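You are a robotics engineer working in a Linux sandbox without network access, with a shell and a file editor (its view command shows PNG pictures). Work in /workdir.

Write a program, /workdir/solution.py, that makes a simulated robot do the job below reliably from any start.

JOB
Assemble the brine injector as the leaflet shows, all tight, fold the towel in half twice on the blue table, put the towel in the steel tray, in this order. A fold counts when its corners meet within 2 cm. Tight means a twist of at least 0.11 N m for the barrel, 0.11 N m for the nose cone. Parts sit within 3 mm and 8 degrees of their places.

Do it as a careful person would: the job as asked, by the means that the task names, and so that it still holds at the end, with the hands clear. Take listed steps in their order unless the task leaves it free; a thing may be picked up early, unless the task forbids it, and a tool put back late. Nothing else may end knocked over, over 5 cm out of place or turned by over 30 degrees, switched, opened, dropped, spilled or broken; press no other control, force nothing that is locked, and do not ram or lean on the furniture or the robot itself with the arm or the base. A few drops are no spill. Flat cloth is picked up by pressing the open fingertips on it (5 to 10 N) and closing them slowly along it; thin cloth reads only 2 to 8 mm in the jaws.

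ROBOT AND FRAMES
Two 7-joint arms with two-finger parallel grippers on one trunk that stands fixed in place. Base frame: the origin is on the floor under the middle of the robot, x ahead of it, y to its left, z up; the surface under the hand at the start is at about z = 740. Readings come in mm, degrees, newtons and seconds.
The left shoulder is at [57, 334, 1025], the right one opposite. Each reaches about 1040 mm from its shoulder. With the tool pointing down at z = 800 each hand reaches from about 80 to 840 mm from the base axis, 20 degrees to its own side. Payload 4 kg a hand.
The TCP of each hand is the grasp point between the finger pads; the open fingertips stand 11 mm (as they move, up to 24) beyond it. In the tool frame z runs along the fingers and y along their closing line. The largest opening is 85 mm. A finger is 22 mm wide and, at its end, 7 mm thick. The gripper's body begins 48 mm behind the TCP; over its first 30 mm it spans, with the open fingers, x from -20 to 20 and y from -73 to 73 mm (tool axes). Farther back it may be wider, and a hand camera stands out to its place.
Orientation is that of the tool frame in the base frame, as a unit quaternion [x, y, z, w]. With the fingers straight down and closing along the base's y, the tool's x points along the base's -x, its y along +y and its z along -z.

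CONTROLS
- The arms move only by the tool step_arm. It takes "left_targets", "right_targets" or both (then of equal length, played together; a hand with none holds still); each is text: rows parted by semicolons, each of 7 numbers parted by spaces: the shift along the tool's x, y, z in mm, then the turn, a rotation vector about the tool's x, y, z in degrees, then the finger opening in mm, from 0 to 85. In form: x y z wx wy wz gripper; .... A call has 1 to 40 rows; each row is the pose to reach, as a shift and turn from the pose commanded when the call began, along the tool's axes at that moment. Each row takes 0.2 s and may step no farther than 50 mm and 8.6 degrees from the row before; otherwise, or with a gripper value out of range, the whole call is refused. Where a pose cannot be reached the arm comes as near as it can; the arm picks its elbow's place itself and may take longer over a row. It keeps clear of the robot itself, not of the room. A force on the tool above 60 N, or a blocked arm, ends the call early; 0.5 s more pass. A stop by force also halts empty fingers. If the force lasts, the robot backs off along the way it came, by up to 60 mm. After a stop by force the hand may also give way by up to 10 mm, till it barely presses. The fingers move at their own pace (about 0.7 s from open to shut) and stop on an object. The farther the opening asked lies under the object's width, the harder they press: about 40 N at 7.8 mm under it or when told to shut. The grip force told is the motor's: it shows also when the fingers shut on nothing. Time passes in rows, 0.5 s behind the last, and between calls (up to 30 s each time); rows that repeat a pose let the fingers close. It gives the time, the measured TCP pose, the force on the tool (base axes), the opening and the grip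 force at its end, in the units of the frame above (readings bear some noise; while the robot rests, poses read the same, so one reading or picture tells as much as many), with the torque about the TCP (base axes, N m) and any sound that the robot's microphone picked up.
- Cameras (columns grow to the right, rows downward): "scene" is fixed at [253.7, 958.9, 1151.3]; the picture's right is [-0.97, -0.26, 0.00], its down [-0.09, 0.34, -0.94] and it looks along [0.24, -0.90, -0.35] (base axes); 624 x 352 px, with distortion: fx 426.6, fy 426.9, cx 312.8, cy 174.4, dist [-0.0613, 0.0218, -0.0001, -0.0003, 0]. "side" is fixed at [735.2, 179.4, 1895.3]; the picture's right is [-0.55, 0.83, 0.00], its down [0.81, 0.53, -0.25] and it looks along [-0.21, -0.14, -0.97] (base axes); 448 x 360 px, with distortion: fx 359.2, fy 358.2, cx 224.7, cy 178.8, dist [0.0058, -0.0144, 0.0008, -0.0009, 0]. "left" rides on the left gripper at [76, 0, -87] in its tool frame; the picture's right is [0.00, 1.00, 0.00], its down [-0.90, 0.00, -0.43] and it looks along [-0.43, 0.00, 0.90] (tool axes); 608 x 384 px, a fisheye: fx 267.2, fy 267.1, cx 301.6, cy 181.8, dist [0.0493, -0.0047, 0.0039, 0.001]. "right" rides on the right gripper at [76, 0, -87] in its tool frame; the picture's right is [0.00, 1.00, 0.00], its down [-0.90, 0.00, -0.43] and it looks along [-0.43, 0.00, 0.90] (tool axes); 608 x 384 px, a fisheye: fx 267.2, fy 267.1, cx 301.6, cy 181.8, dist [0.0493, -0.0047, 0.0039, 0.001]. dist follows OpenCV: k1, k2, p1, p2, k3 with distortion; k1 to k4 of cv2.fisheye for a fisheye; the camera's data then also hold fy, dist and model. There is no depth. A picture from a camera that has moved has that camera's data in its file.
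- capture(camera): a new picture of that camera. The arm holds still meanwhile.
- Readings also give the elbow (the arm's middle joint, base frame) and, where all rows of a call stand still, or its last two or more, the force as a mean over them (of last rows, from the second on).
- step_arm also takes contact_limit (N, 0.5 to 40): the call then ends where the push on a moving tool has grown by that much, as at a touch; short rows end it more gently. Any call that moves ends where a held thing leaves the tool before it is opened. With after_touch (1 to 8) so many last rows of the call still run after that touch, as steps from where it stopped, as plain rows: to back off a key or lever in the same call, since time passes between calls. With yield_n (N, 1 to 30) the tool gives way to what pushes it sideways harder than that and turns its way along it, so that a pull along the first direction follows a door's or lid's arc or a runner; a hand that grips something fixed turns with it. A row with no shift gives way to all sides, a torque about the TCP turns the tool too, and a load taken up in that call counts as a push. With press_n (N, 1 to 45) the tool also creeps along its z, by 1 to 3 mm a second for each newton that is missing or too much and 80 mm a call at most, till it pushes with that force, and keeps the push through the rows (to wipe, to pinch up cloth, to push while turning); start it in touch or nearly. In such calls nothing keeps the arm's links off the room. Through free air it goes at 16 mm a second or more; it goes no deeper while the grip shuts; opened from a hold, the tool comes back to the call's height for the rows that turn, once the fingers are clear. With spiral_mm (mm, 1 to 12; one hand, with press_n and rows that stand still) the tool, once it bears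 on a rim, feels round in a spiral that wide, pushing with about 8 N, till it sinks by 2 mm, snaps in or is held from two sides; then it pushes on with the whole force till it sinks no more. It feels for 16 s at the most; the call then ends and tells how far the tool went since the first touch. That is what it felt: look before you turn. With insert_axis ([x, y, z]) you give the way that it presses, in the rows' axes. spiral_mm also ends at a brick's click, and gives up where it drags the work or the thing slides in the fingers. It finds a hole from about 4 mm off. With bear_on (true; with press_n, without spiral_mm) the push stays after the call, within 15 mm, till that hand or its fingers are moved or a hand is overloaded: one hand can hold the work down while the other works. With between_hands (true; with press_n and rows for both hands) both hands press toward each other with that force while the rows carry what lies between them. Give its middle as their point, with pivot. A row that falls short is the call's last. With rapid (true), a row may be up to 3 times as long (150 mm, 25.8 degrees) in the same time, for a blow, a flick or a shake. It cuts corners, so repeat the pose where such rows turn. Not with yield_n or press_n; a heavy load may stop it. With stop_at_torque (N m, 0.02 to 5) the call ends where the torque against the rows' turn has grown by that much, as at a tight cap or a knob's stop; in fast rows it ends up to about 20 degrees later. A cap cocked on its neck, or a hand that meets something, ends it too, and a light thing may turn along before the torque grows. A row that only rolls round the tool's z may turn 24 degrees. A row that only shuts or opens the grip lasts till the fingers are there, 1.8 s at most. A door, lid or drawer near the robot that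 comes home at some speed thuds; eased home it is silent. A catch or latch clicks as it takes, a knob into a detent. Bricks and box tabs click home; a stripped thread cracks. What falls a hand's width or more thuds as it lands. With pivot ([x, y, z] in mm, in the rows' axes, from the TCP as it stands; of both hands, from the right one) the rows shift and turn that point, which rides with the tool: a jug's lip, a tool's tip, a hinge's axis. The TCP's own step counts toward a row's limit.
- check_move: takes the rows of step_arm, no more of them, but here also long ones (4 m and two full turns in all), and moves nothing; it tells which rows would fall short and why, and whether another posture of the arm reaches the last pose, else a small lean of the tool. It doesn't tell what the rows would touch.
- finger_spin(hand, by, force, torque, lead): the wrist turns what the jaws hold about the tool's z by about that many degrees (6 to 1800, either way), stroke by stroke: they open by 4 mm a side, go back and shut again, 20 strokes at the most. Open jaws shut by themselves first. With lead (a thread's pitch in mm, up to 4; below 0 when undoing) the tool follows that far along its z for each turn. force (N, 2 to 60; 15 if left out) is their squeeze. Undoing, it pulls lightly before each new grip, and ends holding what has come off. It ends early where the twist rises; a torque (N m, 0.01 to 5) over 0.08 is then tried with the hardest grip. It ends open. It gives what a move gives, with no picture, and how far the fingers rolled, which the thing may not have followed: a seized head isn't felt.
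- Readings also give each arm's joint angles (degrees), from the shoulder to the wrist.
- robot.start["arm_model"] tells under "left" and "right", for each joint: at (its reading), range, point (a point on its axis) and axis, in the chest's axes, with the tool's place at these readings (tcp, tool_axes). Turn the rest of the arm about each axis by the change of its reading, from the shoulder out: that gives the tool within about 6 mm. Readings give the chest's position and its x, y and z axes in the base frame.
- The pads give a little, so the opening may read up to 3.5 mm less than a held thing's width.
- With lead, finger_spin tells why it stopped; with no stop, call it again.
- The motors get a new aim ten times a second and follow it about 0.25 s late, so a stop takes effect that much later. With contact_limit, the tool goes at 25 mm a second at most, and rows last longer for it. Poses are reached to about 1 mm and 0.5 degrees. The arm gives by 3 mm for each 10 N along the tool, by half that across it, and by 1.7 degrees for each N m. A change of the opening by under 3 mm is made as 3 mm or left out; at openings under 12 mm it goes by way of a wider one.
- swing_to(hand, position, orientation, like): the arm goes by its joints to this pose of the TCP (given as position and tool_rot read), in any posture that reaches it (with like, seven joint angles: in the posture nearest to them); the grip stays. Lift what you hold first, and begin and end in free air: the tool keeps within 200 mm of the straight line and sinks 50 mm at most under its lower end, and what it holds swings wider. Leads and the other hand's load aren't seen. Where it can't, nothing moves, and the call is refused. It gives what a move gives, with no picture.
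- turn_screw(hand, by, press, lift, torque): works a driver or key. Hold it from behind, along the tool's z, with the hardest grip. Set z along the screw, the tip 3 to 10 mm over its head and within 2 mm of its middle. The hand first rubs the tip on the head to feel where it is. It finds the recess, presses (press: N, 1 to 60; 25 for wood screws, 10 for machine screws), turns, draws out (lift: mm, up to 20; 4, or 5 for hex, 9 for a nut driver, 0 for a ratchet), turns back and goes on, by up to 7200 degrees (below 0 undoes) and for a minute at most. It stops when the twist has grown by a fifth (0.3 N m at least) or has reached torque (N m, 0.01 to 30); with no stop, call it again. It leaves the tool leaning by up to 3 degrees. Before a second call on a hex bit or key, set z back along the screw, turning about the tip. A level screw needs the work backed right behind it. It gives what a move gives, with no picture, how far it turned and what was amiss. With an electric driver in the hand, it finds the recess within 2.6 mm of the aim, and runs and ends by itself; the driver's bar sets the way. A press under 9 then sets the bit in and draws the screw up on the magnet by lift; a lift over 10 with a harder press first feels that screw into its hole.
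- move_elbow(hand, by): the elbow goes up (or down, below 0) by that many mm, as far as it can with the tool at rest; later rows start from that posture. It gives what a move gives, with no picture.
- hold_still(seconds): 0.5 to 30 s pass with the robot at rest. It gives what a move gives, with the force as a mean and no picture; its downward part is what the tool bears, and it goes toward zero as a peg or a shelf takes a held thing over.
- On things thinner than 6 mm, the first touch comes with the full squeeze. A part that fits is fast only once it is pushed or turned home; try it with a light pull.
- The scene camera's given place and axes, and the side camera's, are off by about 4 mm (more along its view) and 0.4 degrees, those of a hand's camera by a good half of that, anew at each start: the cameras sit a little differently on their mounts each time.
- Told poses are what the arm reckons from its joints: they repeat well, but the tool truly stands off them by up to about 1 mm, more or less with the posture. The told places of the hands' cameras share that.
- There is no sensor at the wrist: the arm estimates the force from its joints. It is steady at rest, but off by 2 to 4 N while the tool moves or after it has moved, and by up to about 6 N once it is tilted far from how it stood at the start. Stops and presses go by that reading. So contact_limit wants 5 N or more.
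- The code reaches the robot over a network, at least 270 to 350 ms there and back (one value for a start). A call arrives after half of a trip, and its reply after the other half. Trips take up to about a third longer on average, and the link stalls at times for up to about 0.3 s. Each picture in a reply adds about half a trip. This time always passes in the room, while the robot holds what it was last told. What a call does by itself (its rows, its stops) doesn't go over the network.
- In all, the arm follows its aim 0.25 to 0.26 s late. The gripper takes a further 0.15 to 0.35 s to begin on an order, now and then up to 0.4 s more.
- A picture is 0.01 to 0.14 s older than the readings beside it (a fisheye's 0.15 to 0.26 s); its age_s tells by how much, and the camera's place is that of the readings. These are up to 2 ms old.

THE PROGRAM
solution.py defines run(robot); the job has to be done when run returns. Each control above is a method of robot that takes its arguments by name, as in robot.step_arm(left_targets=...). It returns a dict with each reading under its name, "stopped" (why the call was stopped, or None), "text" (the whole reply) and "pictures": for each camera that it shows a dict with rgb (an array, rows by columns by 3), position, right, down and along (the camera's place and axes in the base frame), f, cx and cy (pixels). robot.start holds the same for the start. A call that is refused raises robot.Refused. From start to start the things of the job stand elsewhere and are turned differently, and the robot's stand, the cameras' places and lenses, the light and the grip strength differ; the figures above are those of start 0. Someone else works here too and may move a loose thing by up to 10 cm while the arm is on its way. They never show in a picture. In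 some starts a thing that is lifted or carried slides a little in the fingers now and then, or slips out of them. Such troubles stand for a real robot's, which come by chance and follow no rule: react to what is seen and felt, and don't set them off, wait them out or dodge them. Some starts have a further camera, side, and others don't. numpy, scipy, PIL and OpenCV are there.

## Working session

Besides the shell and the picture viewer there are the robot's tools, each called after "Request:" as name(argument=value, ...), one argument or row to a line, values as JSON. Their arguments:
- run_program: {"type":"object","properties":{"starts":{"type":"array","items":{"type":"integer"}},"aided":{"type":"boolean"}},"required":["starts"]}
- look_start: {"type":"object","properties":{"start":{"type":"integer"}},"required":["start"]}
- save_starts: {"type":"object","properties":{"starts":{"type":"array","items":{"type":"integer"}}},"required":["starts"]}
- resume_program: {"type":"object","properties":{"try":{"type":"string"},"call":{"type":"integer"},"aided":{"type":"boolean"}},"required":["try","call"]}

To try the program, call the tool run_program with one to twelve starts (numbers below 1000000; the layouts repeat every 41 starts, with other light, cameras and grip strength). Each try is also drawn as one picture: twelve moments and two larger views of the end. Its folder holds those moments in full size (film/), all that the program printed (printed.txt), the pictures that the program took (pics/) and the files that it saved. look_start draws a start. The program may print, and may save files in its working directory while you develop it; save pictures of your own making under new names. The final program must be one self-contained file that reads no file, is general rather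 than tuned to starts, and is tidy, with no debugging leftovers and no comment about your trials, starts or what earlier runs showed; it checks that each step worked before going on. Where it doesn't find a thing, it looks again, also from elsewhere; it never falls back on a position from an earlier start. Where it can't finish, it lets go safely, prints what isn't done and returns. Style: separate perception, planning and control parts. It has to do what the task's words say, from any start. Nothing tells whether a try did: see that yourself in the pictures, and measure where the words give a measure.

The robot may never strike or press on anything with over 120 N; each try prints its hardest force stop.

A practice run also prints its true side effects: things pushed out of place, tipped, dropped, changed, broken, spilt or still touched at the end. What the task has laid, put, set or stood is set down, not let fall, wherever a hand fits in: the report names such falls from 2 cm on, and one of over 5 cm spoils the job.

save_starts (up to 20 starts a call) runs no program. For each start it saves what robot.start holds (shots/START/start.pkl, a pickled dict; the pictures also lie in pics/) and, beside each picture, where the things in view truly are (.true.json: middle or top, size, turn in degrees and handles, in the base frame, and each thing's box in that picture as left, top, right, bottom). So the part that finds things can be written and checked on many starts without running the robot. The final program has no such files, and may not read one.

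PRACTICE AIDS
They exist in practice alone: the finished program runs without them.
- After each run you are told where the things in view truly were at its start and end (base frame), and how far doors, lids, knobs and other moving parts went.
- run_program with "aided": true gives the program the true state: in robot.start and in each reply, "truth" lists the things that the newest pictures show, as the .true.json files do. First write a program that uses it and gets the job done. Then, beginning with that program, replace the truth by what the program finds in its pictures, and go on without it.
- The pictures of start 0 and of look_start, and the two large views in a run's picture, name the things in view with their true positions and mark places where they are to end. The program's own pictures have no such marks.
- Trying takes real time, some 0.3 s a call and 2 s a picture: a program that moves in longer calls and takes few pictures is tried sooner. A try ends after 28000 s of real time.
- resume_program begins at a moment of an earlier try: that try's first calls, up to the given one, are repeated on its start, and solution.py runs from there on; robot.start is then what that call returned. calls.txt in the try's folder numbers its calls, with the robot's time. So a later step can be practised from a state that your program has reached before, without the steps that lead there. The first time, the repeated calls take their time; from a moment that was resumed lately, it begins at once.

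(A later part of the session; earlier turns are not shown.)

```bash
cd /workdir; cat tools/tl.sh; tools/tl.sh 015 2 22 32 40 7
```

```text
#!/bin/bash
# tl.sh RUN START... : one line for each handling of the towel
R=$1; shift
for s in "$@"; do echo "== $s"; python - "$R" "$s" <<'PY'
import sys,re
out=''
for l in open(f'/workdir/runs/{sys.argv[1]}_start{sys.argv[2]}/log.txt'):
    l=l.strip()
    if l.startswith('LOOK'):
        print(out); m=re.match(r'LOOK t=(\d+) folds (\d) area (\S+) rect (.*?) weaves \[(.*?)\] own.*open (\S+) top (\S+) gaps (\[.*?\])',l)
        out='t%s f%s a%s r%s %s o%s g%s'%(m[1],m[2],m[3],m[4],re.sub(r'[\[\] ]','',m[5].split('), (')[0]),m[6],m[8].replace(' ','') if m[2]!='0' else '') if m else l[:100]
    elif l.startswith('PLAN'): out+=' | '+re.sub(r"\[\('.*",'',re.sub(r'PLAN \S+ optcost|fold \[\] ','',l)).replace('  ',' ')+'/'.join(x[0]+p for x,p in re.findall(r"\('(\w+)'.*?\], (\d+)\)",l))
    elif l.startswith('DRAW'): a=l.split(' ',3); out+=' '+a[2][0]+a[3].replace(' ','')
    elif l.startswith('TAUT'): out+=' taut'+l.split()[2]
    elif l.startswith(('PRINT','VARIANT','FAIL')): out+=' ## '+l[:80]
print(out)
PY
done
== 2
 ## VARIANT (42, 24, 80)
t28 f0 a0.30 r215 174 0.63  o0.27 g |  38.3 span -177 drop 309 lean 30 front 74 way 0 r0/l0 T[2.9,2.3] T[2.9,2.3] taut318 T[2.9,2.3] T[2.9,2.3]
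t80 f0 a0.43 r193 117 0.31 (14,6,4,0.1,0.0,0.7,0.1) o0.41 g |  43.6 span -224 drop 309 lean 30 front 53 way 0 r0/l0 T[10.4,2.0] T[10.0,2.0] taut229 T[10.0,2.0] T[10.0,2.0]
t130 f0 a0.80 r298 283 0.93 (32,6,7,0.0,0.0,0.7,0.6 o0.79 g |  25.8 span 245 drop 236 lean 0 front -9 way 0 r0/l0 T[2.3,2.3] T[2.3,2.3] T[2.9,2.3]
t174 f0 a0.53 r304 183 1.00 (21,3,7,1.0,0.0,0.1,0.4) o0.51 g |  21.2 span 245 drop 308 lean 55 front 3 way 90 r14/l14 T[2.3,2.9] T[2.3,2.9] T[2.3,2.9]
t228 f0 a0.54 r290 240 0.64 (10,5,3,0.0,0.5,0.0,0.3 o0.54 g |  46.8 span 0 drop 403 lean 0 front -99 way -90 l0 T[2.9] T[2.9] T[2.9]
t272 f0 a0.60 r335 194 0.38 (10,5,4,0.0,0.1,0.0,0.3 o0.55 g |  45.4 span 0 drop 403 lean 0 front 104 way 90 r0 T[2.9] T[2.9] T[2.9]
t321 f0 a0.62 r292 273 0.42 (8,3,3,0.4,0.0,0.0,0.4 o0.64 g |  46.1 span 0 drop 403 lean 0 front -83 way -90 l0 T[2.9] T[2.9] T[2.9]
t376 f0 a0.50 r289 184 0.40 (21,6,7,0.5,0.1,0.4,0.2) o0.51 g |  41.7 span 174 drop 252 lean 30 front -147 way 90 l14/r26 T[2.3,3.2] T[2.3,3.2] T[2.3,3.2]
t455 f0 a0.47 r237 177 0.45 (15,5,4,0.1,0.2,0.1,0.4) o0.44 g |  37.2 span -225 drop 309 lean 55 front 107 way 90 l26/r26 ## PRINT time up
== 22
 ## VARIANT (42, 0, 80)
t32 f0 a0.31 r208 175 0.66  o0.29 g |  26.7 span -179 drop 309 lean 0 front 73 way 0 r0/l0 T[2.2,2.2] T[2.2,2.2] taut319 T[2.2,2.2] T[2.2,2.2]
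t84 f0 a0.44 r131 86 0.24 (17,6,5,0.8,0.0,0.8,0.1) o0.42 g |  30.7 span -222 drop 309 lean 0 front 53 way 0 r0/l0 F[5.5,0.0]
t125 f0 a0.45 r183 92 0.30 (20,6,5,0.8,0.0,0.8,0.1) o0.44 g |  32.7 span -209 drop 309 lean 0 front 54 way 0 r0/l0 T[10.0,1.9] T[10.0,1.9] taut245 T[3.3,1.9] T[3.3,1.9]
t173 f0 a0.88 r308 296 1.00 (45,7,7,0.1,0.5,0.7,0.8) o0.87 g |  24.3 span 225 drop 264 lean 0 front 96 way 0 r0/l0 T[1.9,2.2] T[1.9,2.2] T[1.9,2.2]
t217 f0 a0.90 r331 270 0.83 (41,8,7,0.0,0.9,0.8,0.3) o0.87 g |  16.7 span 210 drop 313 lean 55 front 91 way 90 r14/l26 F[1.9,0.0]
t255 f0 a0.93 r340 271 0.88 (50,8,7,0.4,0.9,1.0,0.3) o0.89 g |  16.2 span 302 drop 247 lean 30 front -179 way 180 l14/r0 T[2.2,2.2] T[2.2,2.2] T[2.2,2.2]
t298 f0 a0.96 r353 277 0.88 (50,8,7,1.0,0.6,0.1,1.0) o0.92 g |  11.5 span 302 drop 247 lean 0 front 0 way 0 r0/l0 T[2.2,2.2] T[2.2,2.2] T[2.2,2.2]
t336 f0 a0.98 r358 275 0.91 (53,8,7,0.9,1.0,1.0,0.7) o0.93 g |  19.0 span 245 drop 308 lean 55 front 89 way 90 r26/l26 T[2.2,1.9] T[2.2,1.9] T[2.2,1.9]
t387 f0 a1.04 r358 296 1.00 (56,8,7,1.0,0.9,0.4,1.0) o1.0 g |  -11.3 fold [290. 175.] span 253 drop 155 lean 0 front 91 way 60 r14/l14 T[2.2,2.2] T[2.2,2.2] T[2.2,2.2]
t427 f1 a0.53 r300 183 0.99 (21,3,7,0.9,0.0,0.2,0.4) o0.51 g[8,12,288,290,294,295] |  17.6 span 245 drop 308 lean 55 front 57 way 90 r26/l26 T[3.3,2.2] T[3.0,2.2] T[2.2,2.2]
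t475 f0 a0.72 r296 280 0.60 (12,2,7,0.2,0.0,0.2,0.3 o0.69 g |  22.2 span 245 drop 308 lean 30 front 98 way 90 r26/l26 ## PRINT time up
== 32
 ## VARIANT (42, 40, 60)
t28 f0 a0.31 r212 177 0.58 (3,2,2,0.1,0.0,0.0,0.1) o0.29 g |  30.9 span -172 drop 309 lean 0 front 43 way 0 r14/l0 T[4.8,2.4] T[4.4,2.4] taut283 T[4.4,2.4] T[4.8,2.4]
t83 f0 a0.48 r227 224 0.41 (19,6,6,0.1,0.1,0.4,0.3) o0.45 g |  29.7 span -148 drop 309 lean 0 front 64 way 0 r26/l0 T[2.8,2.0] T[2.8,2.0] taut148 T[2.8,2.0] T[2.8,2.0]
t145 f0 a0.65 r313 209 0.81 (21,7,4,0.6,0.0,0.8,0.0 o0.61 g |  18.7 span 263 drop 252 lean 30 front 100 way 90 r26/l26 T[2.8,2.4] T[2.8,2.4] T[2.4,2.4]
t197 f0 a0.94 r350 273 0.84 (50,8,7,1.0,0.8,1.0,0.4) o0.87 g |  9.7 span 302 drop 247 lean 30 front -89 way 180 l14/r26 T[2.4,10.0] T[2.4,2.8] T[2.4,2.8]
t241 f0 a0.99 r361 292 0.87 (52,8,7,0.2,0.9,0.2,1.0) o0.93 g |  12.8 span 302 drop 247 lean 0 front -2 way 0 r0/l0 T[2.8,2.4] T[2.8,2.4] T[2.8,2.4]
t291 f0 a0.94 r358 270 1.00 (48,8,6,0.4,0.6,1.0,0.0) o0.89 g |  18.3 span 302 drop 247 lean 30 front -179 way 180 l0/r0 T[2.4,2.4] T[2.4,2.4] T[2.4,2.4]
t330 f0 a0.99 r359 285 1.00 (48,8,6,0.4,0.8,0.1,0.0) o0.93 g |  34.7 span 302 drop 247 lean 0 front -1 way 0 r0/l0 T[2.4,2.4] T[2.4,2.4] T[2.8,2.4]
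t373 f0 a0.84 r359 242 1.00 (40,8,5,0.6,0.1,1.0,0.0) o0.79 g |  28.5 span 302 drop 247 lean 30 front -179 way 180 l0/r0 T[2.8,2.4] T[2.8,2.4] T[2.8,2.4]
t422 f0 a0.96 r360 281 0.89 (47,8,7,0.4,0.6,0.3,0.1) o0.89 g |  45.4 span -270 drop 309 lean 30 front -56 way 0 r0/l0 F[2.4,0.0]
t457 f0 a0.95 r358 280 0.88 (46,8,6,0.2,0.8,0.4,0.0) o0.89 g |  46.9 span 302 drop 211 lean 30 front -3 way 0 r0/l0 ## PRINT time up
== 40
 ## VARIANT (50, 24, 60)
t28 f0 a0.30 r202 171 0.63 (1,1,1,0.2,0.0,0.2,0.0) o0.28 g |  26.4 span -135 drop 309 lean 0 front 91 way 0 r26/l0 T[4.8,2.4] T[4.8,2.4] taut221 T[4.8,2.4] T[4.8,2.4]
t86 f0 a0.57 r233 217 0.47 (18,6,6,0.8,0.0,0.8,0.0) o0.54 g |  31.1 span -215 drop 309 lean 0 front 77 way 0 r0/l0 T[9.2,1.2] F[7.2,0.8]
t151 f0 a0.22 r122 108 0.42  o0.27 g |  41.8 span -153 drop 309 lean 0 front 13 way 0 r14/l0 T[2.4,3.6] T[2.4,3.1] taut129 T[2.4,3.1] T[2.4,3.1]
t214 f0 a0.39 r194 180 0.49 (3,2,2,0.4,0.0,0.3,0.0) o0.36 g |  32.5 span -172 drop 309 lean 0 front 59 way 0 r14/l0 T[3.1,1.9] T[3.1,1.9] taut179 T[3.1,1.9] T[3.1,1.9]
t279 f0 a0.51 r247 210 0.75 (14,3,6,0.9,0.0,0.1,0.2) o0.48 g |  21.6 span 210 drop 305 lean 30 front 90 way 90 r14/l26 T[2.9,4.3] T[2.9,4.3] T[2.9,4.3]
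t336 f0 a0.97 r352 289 0.92 (54,8,7,0.6,0.9,0.1,1.0) o0.94 g |  13.6 span 302 drop 239 lean 0 front 2 way 0 r0/l0 T[3.6,2.4] T[3.6,2.4] T[3.6,2.4]
t382 f0 a0.95 r356 277 0.89 (52,8,7,0.9,0.6,1.0,0.4) o0.91 g |  14.7 span 302 drop 239 lean 30 front -178 way 180 l0/r0 T[9.2,2.9] T[9.2,2.9] T[9.2,2.9]
t421 f0 a1.00 r354 290 1.00 (56,8,7,1.0,0.6,0.6,1.0) o0.96 g |  -12.3 fold [290. 175.] span 253 drop 155 lean 0 front 89 way 60 r0/l14 T[2.4,2.9] T[2.4,2.9] T[2.4,2.9]
t460 f1 a0.54 r302 183 1.00 (21,3,7,1.0,0.0,0.2,0.3) o0.51 g[5,9,289,293,294,298] |  4.2 fold [175. 145.] span 138 drop 110 lean 0 front -32 way 0 r14/l14 ## PRINT time up
== 7
 ## VARIANT (50, 0, 60)
t32 f0 a0.33 r206 177 0.73  o0.31 g |  43.6 span -169 drop 309 lean 0 front -129 way 0 r26/l0 T[2.2,5.9] T[2.2,4.8] taut262 T[2.2,4.4] T[2.2,4.4]
t116 f0 a0.53 r266 201 0.41 (20,5,6,0.6,0.1,0.3,0.0) o0.5 g |  29.1 span -193 drop 309 lean 30 front 50 way 0 r0/l0 F[3.0,0.0]
t161 f0 a0.54 r268 206 0.50 (24,5,6,0.8,0.1,0.7,0.1) o0.52 g |  29.3 span -197 drop 309 lean 0 front 55 way 0 r0/l0 F[2.2,0.0]
t201 f0 a0.56 r271 212 0.50 (17,5,5,0.6,0.1,0.7,0.0 o0.53 g |  30.2 span -204 drop 309 lean 0 front 62 way 0 r0/l0 F[2.2,0.0]
t237 f0 a0.56 r269 217 0.52 (18,5,6,0.8,0.0,0.7,0.2 o0.54 g |  25.5 span 210 drop 305 lean 0 front -114 way 0 r26/l14 T[2.2,7.8] T[2.2,8.1] T[2.2,8.1]
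t309 f0 a0.99 r353 295 0.93 (54,8,7,0.0,0.5,1.0,0.8) o0.94 g |  7.3 fold [290. 175.] span 253 drop 155 lean 0 front 1 way 0 r0/l0 T[3.7,2.2] T[3.7,2.2] T[3.7,2.2]
t349 f1 a0.55 r309 185 0.97 (21,3,7,0.1,0.1,0.4,0.0) o0.52 g[16,36,274,285,295,306] |  0.1 fold [175. 145.] span 138 drop 110 lean 0 front 93 way 90 l14/r26 T[3.7,4.4] T[3.7,4.4] T[3.3,4.1]
t401 f2 a0.29 r191 167 0.92 (9,3,3,0.0,0.0,0.1,0.4) o0.27 g[8,19,24,26,27,35] |  43.8 span -144 drop 309 lean 30 front 27 way 0 r26/l0 F[8.9,0.7]
t428 f0 a0.28 r189 158 0.89 (9,3,3,0.0,0.0,0.4,0.0) o0.27 g |  50.2 span -129 drop 309 lean 0 front -68 way 0 r26/l0 T[1.9,4.1] T[1.9,4.1] taut122 T[1.9,3.7] ## PRINT time up
```

```bash
cd /workdir && tools/tl.sh 015 38 18 23 81; cat tmp/tv4.py
```

```text
== 38
 ## VARIANT (42, 24, 80)
t27 f0 a0.34 r212 179 0.73 (2,1,2,0.2,0.0,0.1,0.0) o0.32 g |  28.2 span -182 drop 309 lean 30 front 49 way 0 r14/l0 T[3.6,2.4] T[3.6,2.4] taut264 T[3.6,2.4] T[3.6,2.4]
t73 f0 a0.42 r213 101 0.32 (12,6,3,0.4,0.0,0.8,0.1) o0.4 g |  26.2 span -176 drop 309 lean 30 front 66 way 0 r0/l14 T[4.4,1.6] T[4.4,1.6] taut226 T[4.4,1.6] T[4.4,1.6]
t127 f0 a0.71 r297 276 0.72 (29,7,7,0.6,0.2,0.8,0.1) o0.67 g |  22.3 span 245 drop 272 lean 30 front -149 way 180 l14/r0 F[0.0,9.6]
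t165 f0 a0.72 r294 285 0.70 (32,7,7,0.6,0.4,0.8,0.0) o0.68 g |  22.4 span 245 drop 272 lean 30 front -148 way 180 l14/r0 T[2.0,3.2] T[1.6,3.2] T[1.6,3.2]
t215 f0 a0.88 r305 296 0.99 (48,7,7,0.2,1.0,0.8,0.8) o0.83 g |  6.6 span 245 drop 308 lean 0 front -3 way 0 r0/l0 T[2.4,2.4] T[2.4,2.4] T[2.4,2.4]
t260 f0 a0.97 r356 299 0.89 (49,8,7,1.0,0.4,0.7,1.0) o0.92 g |  12.1 span 302 drop 247 lean 30 front 91 way 90 r14/l14 T[2.4,2.0] T[2.4,2.0] T[2.0,2.0]
t318 f0 a1.04 r358 300 1.00 (56,8,7,0.0,1.0,1.0,1.0) o0.98 g |  -13.0 fold [290. 175.] span 253 drop 155 lean 0 front 1 way 60 r0/l0 T[10.4,10.0] T[2.8,10.4] T[2.8,10.4]
t357 f1 a0.54 r305 182 0.99 (21,3,7,0.0,0.0,0.2,0.4) o0.51 g[13,20,268,278,288,298] |  18.5 span 245 drop 272 lean 30 front 60 way 90 r14/l14 T[8.0,3.2] T[8.0,2.8] T[8.0,2.8]
t413 f0 a0.34 r310 116 0.99 (7,1,7,0.1,0.0,0.0,0.2) o0.31 g |  24.5 span 245 drop 308 lean 30 front -88 way 0 r0/l0 T[2.8,2.4] T[2.4,2.4] T[2.4,2.4]
t457 f0 a0.55 r298 176 0.71 (19,3,7,0.0,0.8,0.2,0.4 o0.52 g |  26.4 span -225 drop 309 lean 30 front -56 way 0 r0/l0 ## PRINT time up
== 18
 ## VARIANT (50, 40, 80)
t27 f0 a0.26 r157 157 0.51  o0.24 g |  34.9 span -149 drop 309 lean 30 front 51 way 0 r0/l14 T[4.4,3.0] T[4.1,3.0] taut270 T[4.1,3.0] T[4.1,3.0]
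t82 f0 a0.40 r268 216 0.40 (13,5,5,0.2,0.1,0.3,0.0) o0.38 g |  27.5 span -164 drop 309 lean 30 front -44 way 0 r0/l0 F[0.0,8.1]
t120 f0 a0.40 r291 181 0.41 (12,4,6,0.0,0.1,0.3,0.1 o0.39 g |  30.7 span -162 drop 309 lean 30 front -47 way 0 r0/l0 T[1.9,3.3] T[1.9,3.3] taut240 T[1.9,3.0] T[1.9,3.3]
t171 f0 a0.58 r301 215 0.54 (14,4,5,0.8,0.0,0.6,0.0 o0.55 g |  25.2 span -216 drop 309 lean 30 front -24 way 90 r26/l14 T[2.2,2.2] T[2.2,2.2] taut211 T[2.2,2.2] T[2.2,2.2]
t263 f0 a0.27 r186 127 0.64 (1,1,1,0.0,0.0,0.0,0.0) o0.28 g |  53.8 span 0 drop 403 lean 55 front -89 way -90 r0
t281 f0 a0.27 r214 126 0.64 (1,1,1,0.0,0.0,0.0,0.0) o0.28 g |  52.5 span 0 drop 403 lean 55 front -55 way -90 r0 T[8.9] T[4.1] T[3.7]
t332 f0 a0.49 r343 149 0.38 (15,6,4,0.2,0.1,0.0,0.0) o0.5 g |  49.0 span 186 drop 279 lean 30 front -155 way 180 l14/r0 T[10.4,3.0] T[10.0,3.0] T[10.4,3.3]
t373 f0 a0.42 r192 191 0.51 (15,5,4,0.0,0.5,0.1,0.4) o0.38 g |  21.5 span -258 drop 309 lean 30 front -24 way 0 r0/l0 T[3.3,2.2] T[3.3,2.2] taut318 T[3.3,2.2] T[3.0,2.2]
t424 f0 a0.49 r106 95 0.21 (19,6,5,0.8,0.0,0.4,0.0) o0.46 g |  32.5 span -223 drop 309 lean 30 front -61 way 0 r0/l0 T[1.9,1.9] T[1.9,1.9] taut213 T[1.9,1.9] T[1.9,1.9] ## PRINT time up
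== 23
 ## VARIANT (42, 24, 60)
t31 f0 a0.31 r190 171 0.62 (1,1,1,0.0,0.2,0.2,0.0) o0.29 g |  46.2 span 0 drop 403 lean 0 front 125 way 90 r0 T[2.0] T[2.4] T[2.4]
t83 f0 a0.51 r307 210 0.56 (11,6,3,0.1,0.0,0.1,0.0 o0.54 g |  35.2 span -220 drop 309 lean 30 front 20 way 0 r0/l0 T[2.0,2.9] T[2.0,2.9] taut213 T[2.0,2.9] T[2.0,2.9]
t143 f0 a0.97 r342 297 0.93 (53,8,7,1.0,0.5,0.9,0.8) o0.95 g |  12.4 span 302 drop 247 lean 30 front 88 way 90 r14/l0 T[3.3,2.4] T[3.3,2.4] T[3.3,2.4]
t191 f0 a0.96 r354 273 0.88 (49,8,7,0.6,0.5,0.2,1.0) o0.94 g |  5.0 fold [290. 175.] span 253 drop 155 lean 0 front -178 way 180 l0/r0 T[2.4,2.4] T[2.4,2.4] T[2.4,2.4]
t228 f1 a0.52 r296 182 0.98 (21,3,7,0.1,0.4,0.3,0.2) o0.51 g[16,28,282,288,295,300] |  14.3 span 245 drop 308 lean 0 front 3 way 0 r0/l0 T[2.4,2.4] T[2.4,2.4] T[2.4,2.4]
t268 f0 a1.02 r357 295 0.97 (56,8,7,0.0,1.0,1.0,0.9) o1.0 g |  -15.0 fold [290. 175.] span 253 drop 155 lean 0 front 180 way 180 l0/r0 T[2.4,2.4] T[2.4,2.4] T[2.4,2.4]
t302 f1 a0.52 r300 180 0.82 (20,3,7,0.0,0.9,0.3,0.4) o0.5 g[7,10,290,295,296,301] |  0.0 fold [175. 145.] span 138 drop 110 lean 0 front 89 way 90 r0/l14 T[4.4,6.4] T[4.4,6.4] T[4.8,6.4]
t340 f2 a0.28 r189 157 0.97 (9,3,3,0.0,0.5,0.4,0.1) o0.27 g[11,11,17,20,21,21] |  48.0 span -177 drop 309 lean 0 front -21 way 0 r0/l0 F[0.0,2.9]
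t408 f0 a0.27 r191 153 0.95 (5,3,3,0.0,0.2,0.2,0.0) o0.26 g |  52.2 span 0 drop 403 lean 55 front 82 way 90 r14 F[0.0]
t436 f0 a0.27 r192 153 0.95 (5,3,3,0.0,0.2,0.2,0.0) o0.26 g |  51.6 span 0 drop 403 lean 0 front 74 way 90 r0 F[0.0]
t462 f0 a0.27 r192 153 0.95 (5,3,3,0.0,0.2,0.2,0.0) o0.26 g |  52.5 span 0 drop 403 lean 0 front -19 way 90 r0 ## PRINT time up
== 81
 ## VARIANT (50, 24, 60)
t27 f0 a0.30 r201 108 0.56 (1,1,1,0.2,0.0,0.2,0.0) o0.28 g |  26.9 span -135 drop 309 lean 0 front 92 way 0 r26/l0 T[3.6,2.9] T[3.6,2.9] taut219 T[3.6,2.9] T[3.6,2.9]
t89 f0 a0.55 r262 230 0.58 (11,6,3,0.4,0.0,0.8,0.0 o0.53 g |  31.8 span -243 drop 309 lean 0 front -50 way 0 r14/l0 F[0.0,3.6]
t126 f0 a0.57 r274 238 0.66 (17,5,7,0.9,0.0,0.6,0.3) o0.55 g |  20.7 span 245 drop 301 lean 0 front 43 way 0 r0/l0 T[2.3,2.3] T[2.3,2.3] T[2.3,2.3]
t185 f0 a0.91 r313 296 0.98 (47,7,7,0.8,0.6,0.9,0.9) o0.87 g |  19.3 span 245 drop 301 lean 0 front -4 way 0 r0/l0 T[2.9,2.9] T[2.9,2.9] T[2.9,2.9]
t232 f0 a0.89 r309 296 1.00 (49,7,7,1.0,0.2,0.9,0.9) o0.85 g |  23.5 span 263 drop 245 lean 30 front 87 way 90 r14/l14 T[3.6,2.0] T[2.9,2.0] T[2.9,2.0]
t277 f0 a0.83 r321 270 0.91 (37,7,6,0.9,0.0,0.1,0.9) o0.79 g |  27.8 span 263 drop 245 lean 30 front -86 way 180 l14/r14 T[2.9,2.9] T[2.9,2.9] T[2.9,2.9]
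t322 f0 a0.91 r318 291 1.00 (45,7,7,1.0,0.4,0.0,0.9) o0.86 g |  28.3 span 245 drop 301 lean 0 front 89 way 0 r0/l0 T[2.9,2.3] T[2.9,2.3] T[2.9,2.3]
t368 f0 a0.96 r329 293 0.90 (49,7,7,1.0,0.0,0.9,0.7) o0.91 g |  32.0 span -232 drop 309 lean 0 front -2 way 0 r0/l0 F[0.0,2.3]
t406 f0 a0.97 r347 293 0.97 (55,8,7,0.4,0.9,1.0,0.8) o0.94 g |  12.1 fold [290. 175.] span 253 drop 155 lean 0 front -5 way 0 r0/l0 T[10.8,2.3] T[10.8,2.3] T[10.8,2.3]
t440 f1 a0.53 r305 180 1.00 (21,3,7,0.6,0.0,0.4,0.1) o0.51 g[15,20,276,292,292,307] |  2.6 fold [175. 145.] span 138 drop 110 lean 0 front -93 way -90 l26/r0 T[9.5,4.0] T[9.5,4.0] T[9.5,4.0] ## PRINT time up
import sys; sys.path.insert(0,'tools')
from common import *
ims=[]; size=int(os.environ.get('S',390)); cols=int(os.environ.get('C',4)); half=int(os.environ.get('H',215))
for a in sys.argv[1:]:
    run,s,n=a.split(':'); fs=files(int(run),int(s),'inspect*')
    for f in [fs[int(i)] for i in n.split(',')]:
        v=loadv(f); t=v.truth['towel']; c=np.array(t['centre']); k=size/(2*half)
        im=np.ascontiguousarray(gam(rectify(v,vec(c[0]+half,c[1]+half,742),-Y,-X,2*half,2*half,k),0.9)[:size,:size,::-1])
        q=lambda p:(int((c[1]+half-p[1])*k),int((c[0]+half-p[0])*k))
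        for i,p in enumerate(t['own_corners']):
            pp=v.on_level(v.project(np.array(p,float)),742); cv2.circle(im,q(pp),4,(0,0,0),1); cv2.putText(im,'%s%d'%('ABCD'[i],p[2]-740),(q(pp)[0]+5,q(pp)[1]-4),0,0.45,(0,0,0))
        ims.append(label(im,'%s:%s %s'%(run,s,os.path.basename(f)[:4])))
sheet(ims,cols)
```

```bash
cd /workdir && rm -f tmp/a.png; S=330 C=5 H=215 python tmp/tv4.py 15:22:3,4,5,6,7,8,9 15:32:3,4,5,6,7,8,9 15:81:3,4,5,6,7,8; cat src/g_towel.py
```

```text
# ---------------------------------------------------------------------------
# Perception: the towel
# ---------------------------------------------------------------------------

TOWEL, STRIPES = vec(350, 290), np.array([9, 8])
CELL = TOWEL / STRIPES


def squares_of(crossings, red_at):
    """The squares of the check, as indices of four crossings anticlockwise."""
    links = {i: [] for i in range(len(crossings))}
    for i, j in spatial.cKDTree(crossings).query_pairs(49):
        if norm(crossings[i] - crossings[j]) > 24 and red_at(np.linspace(crossings[i], crossings[j], 9)[None]).min() > 0.45:
            links[i].append(j)
            links[j].append(i)
    squares = []
    for a, near in links.items():
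        for b, d in itertools.permutations(near, 2):
            for c in set(links[b]) & set(links[d]) - {a}:
                p, q, r, s = crossings[[a, b, c, d]]
                if np.cross(q - p, s - p)[2] > 0.8 * norm(q - p) * norm(s - p) and norm(p + r - q - s) < 9:
                    squares.append((a, b, c, d))
    return squares


def patches_of(squares):
    """Group squares that share sides. Each patch gives its crossings' indices, and its squares, by complex place."""
    beside, patches = {square[:2]: square for square in squares}, []
    while beside:
        a, b = next(iter(beside))
        nodes, cells, sides = {0j: a, 1 + 0j: b}, set(), [(0j, 1 + 0j)]
        for p, q in sides:
            square = beside.pop((nodes[p], nodes[q]), ())
            places = (p, q, q + 1j * (q - p), p + 1j * (q - p))
            if square and all(nodes[place] == i if place in nodes else i not in nodes.values() for place, i in zip(places, square)):
                nodes.update(zip(places, square))
                cells.add(sum(places) / 4)
                for k in range(4):
                    beside.pop((square[k - 1], square[k]), None)
                    sides.append((places[k], places[k - 1]))
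        patches.append((nodes, cells))
    return sorted(patches, key=lambda patch: -len(patch[1]))


class Weave:
    """A patch of the towel that lies open. Places count stripes from the patch's first, along the towel's length and width."""

    def __init__(self, outline, crossings, nodes, cells):
        self.points = crossings[list(nodes.values())]
        places, cells = (np.array([(z.real, z.imag) for z in group]) for group in (nodes, cells))
        self.places, self.cells = places - places.min(0), cells - places.min(0)
        pitches = [np.percentile([norm(crossings[nodes[z + step]] - crossings[i]) for z, i in nodes.items() if z + step in nodes], 65)
                   for step in (1, 1j)]
        if np.argmax(pitches + 99 * (self.places.max(0) >= STRIPES[1])):
            self.places, self.cells = self.places[:, ::-1], self.cells[:, ::-1]
        self.last = self.places.max(0)
        self.hems = np.array([[self.hem_share(outline, axis, end) for end in (0, 1)] for axis in (0, 1)])

    def frame(self, place):
        """Rows: the point at a place, and the steps from there to the next stripes."""
        offsets = self.places - place
        weights = np.exp(-0.5 * (offsets ** 2).sum(1, keepdims=True) / 0.8) + 1e-3
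        return np.linalg.lstsq(weights * np.pad(offsets, ((0, 0), (1, 0)), constant_values=1), weights * self.points, rcond=None)[0]

    def hem_share(self, outline, axis, end):
        """Along how much of its whole length the first or last stripe has the cloth's edge half a square beyond it."""
        frames = np.array([self.frame(place) for place in self.places[self.places[:, axis] == end * self.last[axis]]])
        probes = frames[:, None, 0] + (2 * end - 1) * vec(0.28, 0.72, 1.0)[:, None] * frames[:, None, 1 + axis]
        cloth = outline.value("cloth", probes) > 0.5
        return (cloth[:, 0] & ~cloth[:, 1:].any(1) & outline.in_view(probes)[:, 1]).sum() / STRIPES[1 - axis]

    def strips(self, axis):
        """Each row of squares that runs along an axis, as its place across and its first and last stripe."""
        rows = [self.cells[self.cells[:, 1 - axis] == across, axis] for across in np.arange(0.5, self.last[1 - axis])]
        return [(across + 0.5, row.min() - 0.5, row.max() + 0.5) for across, row in enumerate(rows)]


class Outline:
    """The towel in one view, laid on the table's plane: its edge, run through anticlockwise, and its open patches."""

    STEP = 1.5

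    def __init__(self, view, things, centre, reach=330.0):
        self.view, self.level = view, TABLE_Z + 2
        self.points, self.weaves, self.area = np.zeros((0, 3)), [], 0.0
        grid = np.stack(np.meshgrid(*[np.arange(-reach, reach, self.STEP)] * 2, [0], indexing="ij"), -1)[:, :, 0]
        grid += vec(*centre[:2], self.level)
        others = [body for name, body in things.items() if name not in ("table", "table top", "towel", "tray")]
        self.open = np.float32(view.without(*others).open_to_view & ~view.silhouette(others, 1))
        self.top = things["table top"]
        stripes, white = self.value("stripe", grid), self.value("white", grid)
        before_tray = sample(np.float32(view.silhouette([things["tray"]], 5)), view.project(grid)) > 0
        cloth = np.where(before_tray, cv2.morphologyEx(stripes, cv2.MORPH_CLOSE, disc(18)),
                         cv2.GaussianBlur(self.value("cloth", grid), (0, 0), 1.0)) > 0.5
        cloth = cv2.morphologyEx(np.uint8(cloth & self.in_view(grid)), cv2.MORPH_OPEN, disc(2))
        count, labels = cv2.connectedComponents(cloth)
        striped = ndimage.sum(np.minimum(*(cv2.blur(layer, (17, 17)) for layer in (stripes, white))), labels, range(count))
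        if count < 2 or striped[1:].max() < 150:
            return
        towel = labels == 1 + striped[1:].argmax()
        contour = max(cv2.findContours(np.uint8(towel), cv2.RETR_EXTERNAL, cv2.CHAIN_APPROX_NONE)[0], key=len)
        self.area = cv2.contourArea(contour) * self.STEP ** 2
        self.trace(grid[contour[:, 0, 1], contour[:, 0, 0]])
        blurred = cv2.GaussianBlur(stripes, (0, 0), 3.2)
        crossings = grid[ndimage.binary_dilation(towel, disc(3)) & (blurred == ndimage.maximum_filter(blurred, 11)) & (blurred > 0.45)]
        patches = patches_of(squares_of(crossings, functools.partial(self.value, "stripe")))
        self.weaves = [Weave(self, crossings, *patch) for patch in patches[:3]]

    def value(self, colour, points):
        return sample(self.view.likeness(colour), self.view.project(points))

    def in_view(self, points):
        on_top = (np.abs(self.top.pose.inverse() @ points) < TABLE_TOP.vertices.max(0) - [5, 5, -99]).all(-1)
        return on_top & (sample(self.open, self.view.project(points)) > 0.9)

    def trace(self, ring):
        """Lay evenly spaced points on the edge of the cloth."""
        ring = ring[::-1] if np.cross(ring, np.roll(ring, -1, 0))[:, 2].sum() < 0 else ring
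        for settle in (True, False):
            ring = ndimage.gaussian_filter1d(ring, 1.5, axis=0, mode="wrap")
            run = np.append(0, np.cumsum(np.linalg.norm(np.roll(ring, -1, 0) - ring, axis=1)))
            ring = np.stack([np.interp(np.arange(0, run[-1], self.STEP), run, np.append(k, k[0])) for k in ring.T], 1)
            self.normals = np.cross(units(ndimage.gaussian_filter1d(ring, 3, axis=0, order=1, mode="wrap")), Z)
            if settle:
                inside = self.value("cloth", ring[:, None] + self.normals[:, None] * np.linspace(-3.5, 3.5, 15)[:, None])
                ring = ring + self.normals * (7.5 * inside.mean(1) - 3.75)[:, None]
        self.points = ring
        self.free = self.in_view(ring[:, None] + 7 * self.normals[:, None])[:, 0]

    def corners(self):
        """Bends of the edge that may be the towel's own corners, best first: (the chance of that, point, inward direction)."""
        local, found = lattice(*[np.arange(4.0, 38, 2)] * 2), []
        patterns = np.exp(-0.5 * (np.abs(local - lattice(*[(17, 20, 23)] * 2)[:, None]).min(-1) / 4.5) ** 2)
        patterns = units(patterns - patterns.mean(1, keepdims=True))
        for i in np.flatnonzero(self.free)[::2]:
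            sides = self.points[(i + np.outer((1, -1), range(4, 22))) % len(self.points)]
            ways, (first, second) = units(sides[:, 9:].mean(1) - sides[:, :9].mean(1)), sides.mean(1)
            if np.cross(*ways)[2] > 0.7:
                vertex = first + ways[0] * np.cross(second - first, ways[1])[2] / np.cross(*ways)[2]
                red = self.value("stripe", (vertex + local @ ways)[None])[0]
                likeness = (patterns @ unit(red - red.mean())).max() - norm(vertex - self.points[i]) / 40
                found.append((np.interp(likeness, (-1, 0.5, 0.65, 0.85, 1), (0, 0.2, 0.68, 0.96, 1)), self.points[i], unit(ways.sum(0))))
        found.sort(key=lambda corner: -corner[0])
        return [corner for k, corner in enumerate(found) if all(norm(corner[1] - better[1]) > 25 for better in found[:k])]

    def farthest_from(self, points):
        """The point of the edge that is farthest from all of these, and the inward direction there."""
        i = spatial.distance.cdist(self.points, points).min(1).argmax()
        return self.points[i], unit(self.points.take((i - 25, i + 25), 0, mode="wrap").mean(0) - self.points[i])

    def corner_fault(self, weave):
        """How far, at worst, the edge is from where a weave of the whole towel has its corners."""
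        corners = [weave.frame(place)[0] for place in lattice(*((-0.5, last + 0.5) for last in weave.last))]
        return spatial.distance.cdist(corners, self.points).min(1).max()

    def rectangle(self):
        """The rectangle that fits best: its pose (x along it), its length and width, and the outline's share on it."""
        yaw = np.angle(((self.normals[:, 0] + 1j * self.normals[:, 1]) ** 4).sum(), deg=True) / 4
        ways = np.array([heading(yaw + 90 * i) for i in range(4)])
        reaches = np.array([np.median(self.points[np.argsort(self.normals @ way)[-len(self.points) // 7:]] @ way) for way in ways])
        sizes, middle = reaches[:2] + reaches[2:], (reaches[:2] - reaches[2:]) / 2 @ ways[:2]
        share = (np.abs((self.points @ ways.T - reaches).max(1)) < 10).mean()
        return on_table(*middle[:2], yaw + 90 * sizes.argmax()), sizes.max(), sizes.min(), share

    def shows_fold(self, spine, depth, rucked=0.0):
        """Whether this is the outline of a towel that is neatly folded to these sizes, bar some depth that is rucked up."""
        pose, length, width, share = self.rectangle()
        corners = pose @ (lattice((-0.5, 0.5), (-0.5, 0.5), [0]) * (length, width, 0))
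        blunt = spatial.distance.cdist(corners[:, :2], self.points[:, :2]).min(1).max()
        misfits = np.abs(np.sort(lattice([spine], depth - np.linspace(0, rucked, 5))) + 7 - (width, length)).max(1)
        return misfits.min() < 14 and share > 0.8 and blunt < 17 + rucked / 3

    def share_in(self, tray):
        return (np.abs(tray.pose.inverse() @ self.points) < TRAY.vertices.max(0) + 3).all(1).mean()

    def body(self, height):
        (x, y), sizes, yaw = cv2.minAreaRect(np.float32(self.points[:, :2]))
        return Body(Shape(Box(vec(*sizes, 0) / -2, vec(*sizes, 2 * height) / 2)), on_table(x, y, yaw))

    def likeness_near(self, point, view):
        """How well a later view agrees with this one round a point (1 at best), or None where it shows too little."""
        spots = vec(*point[:2], self.level) + lattice(*[np.arange(-51, 52, 3.0)] * 2, [0])[None]
        seen = self.in_view(spots) & (sample(np.float32(view.open_to_view), view.project(spots)) > 0.9)
        if seen.sum() < 150:
            return None

        def pattern(view, spots):
            layers = np.array([sample(view.likeness(colour), view.project(spots))[seen] for colour in ("stripe", "cloth")])
            return unit((layers - layers.mean(1, keepdims=True)).ravel())

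        before = pattern(self.view, spots)
        return max(before @ pattern(view, spots + shift) for shift in lattice(*[(-6, -3, 0, 3, 6)] * 2, [0]))
```

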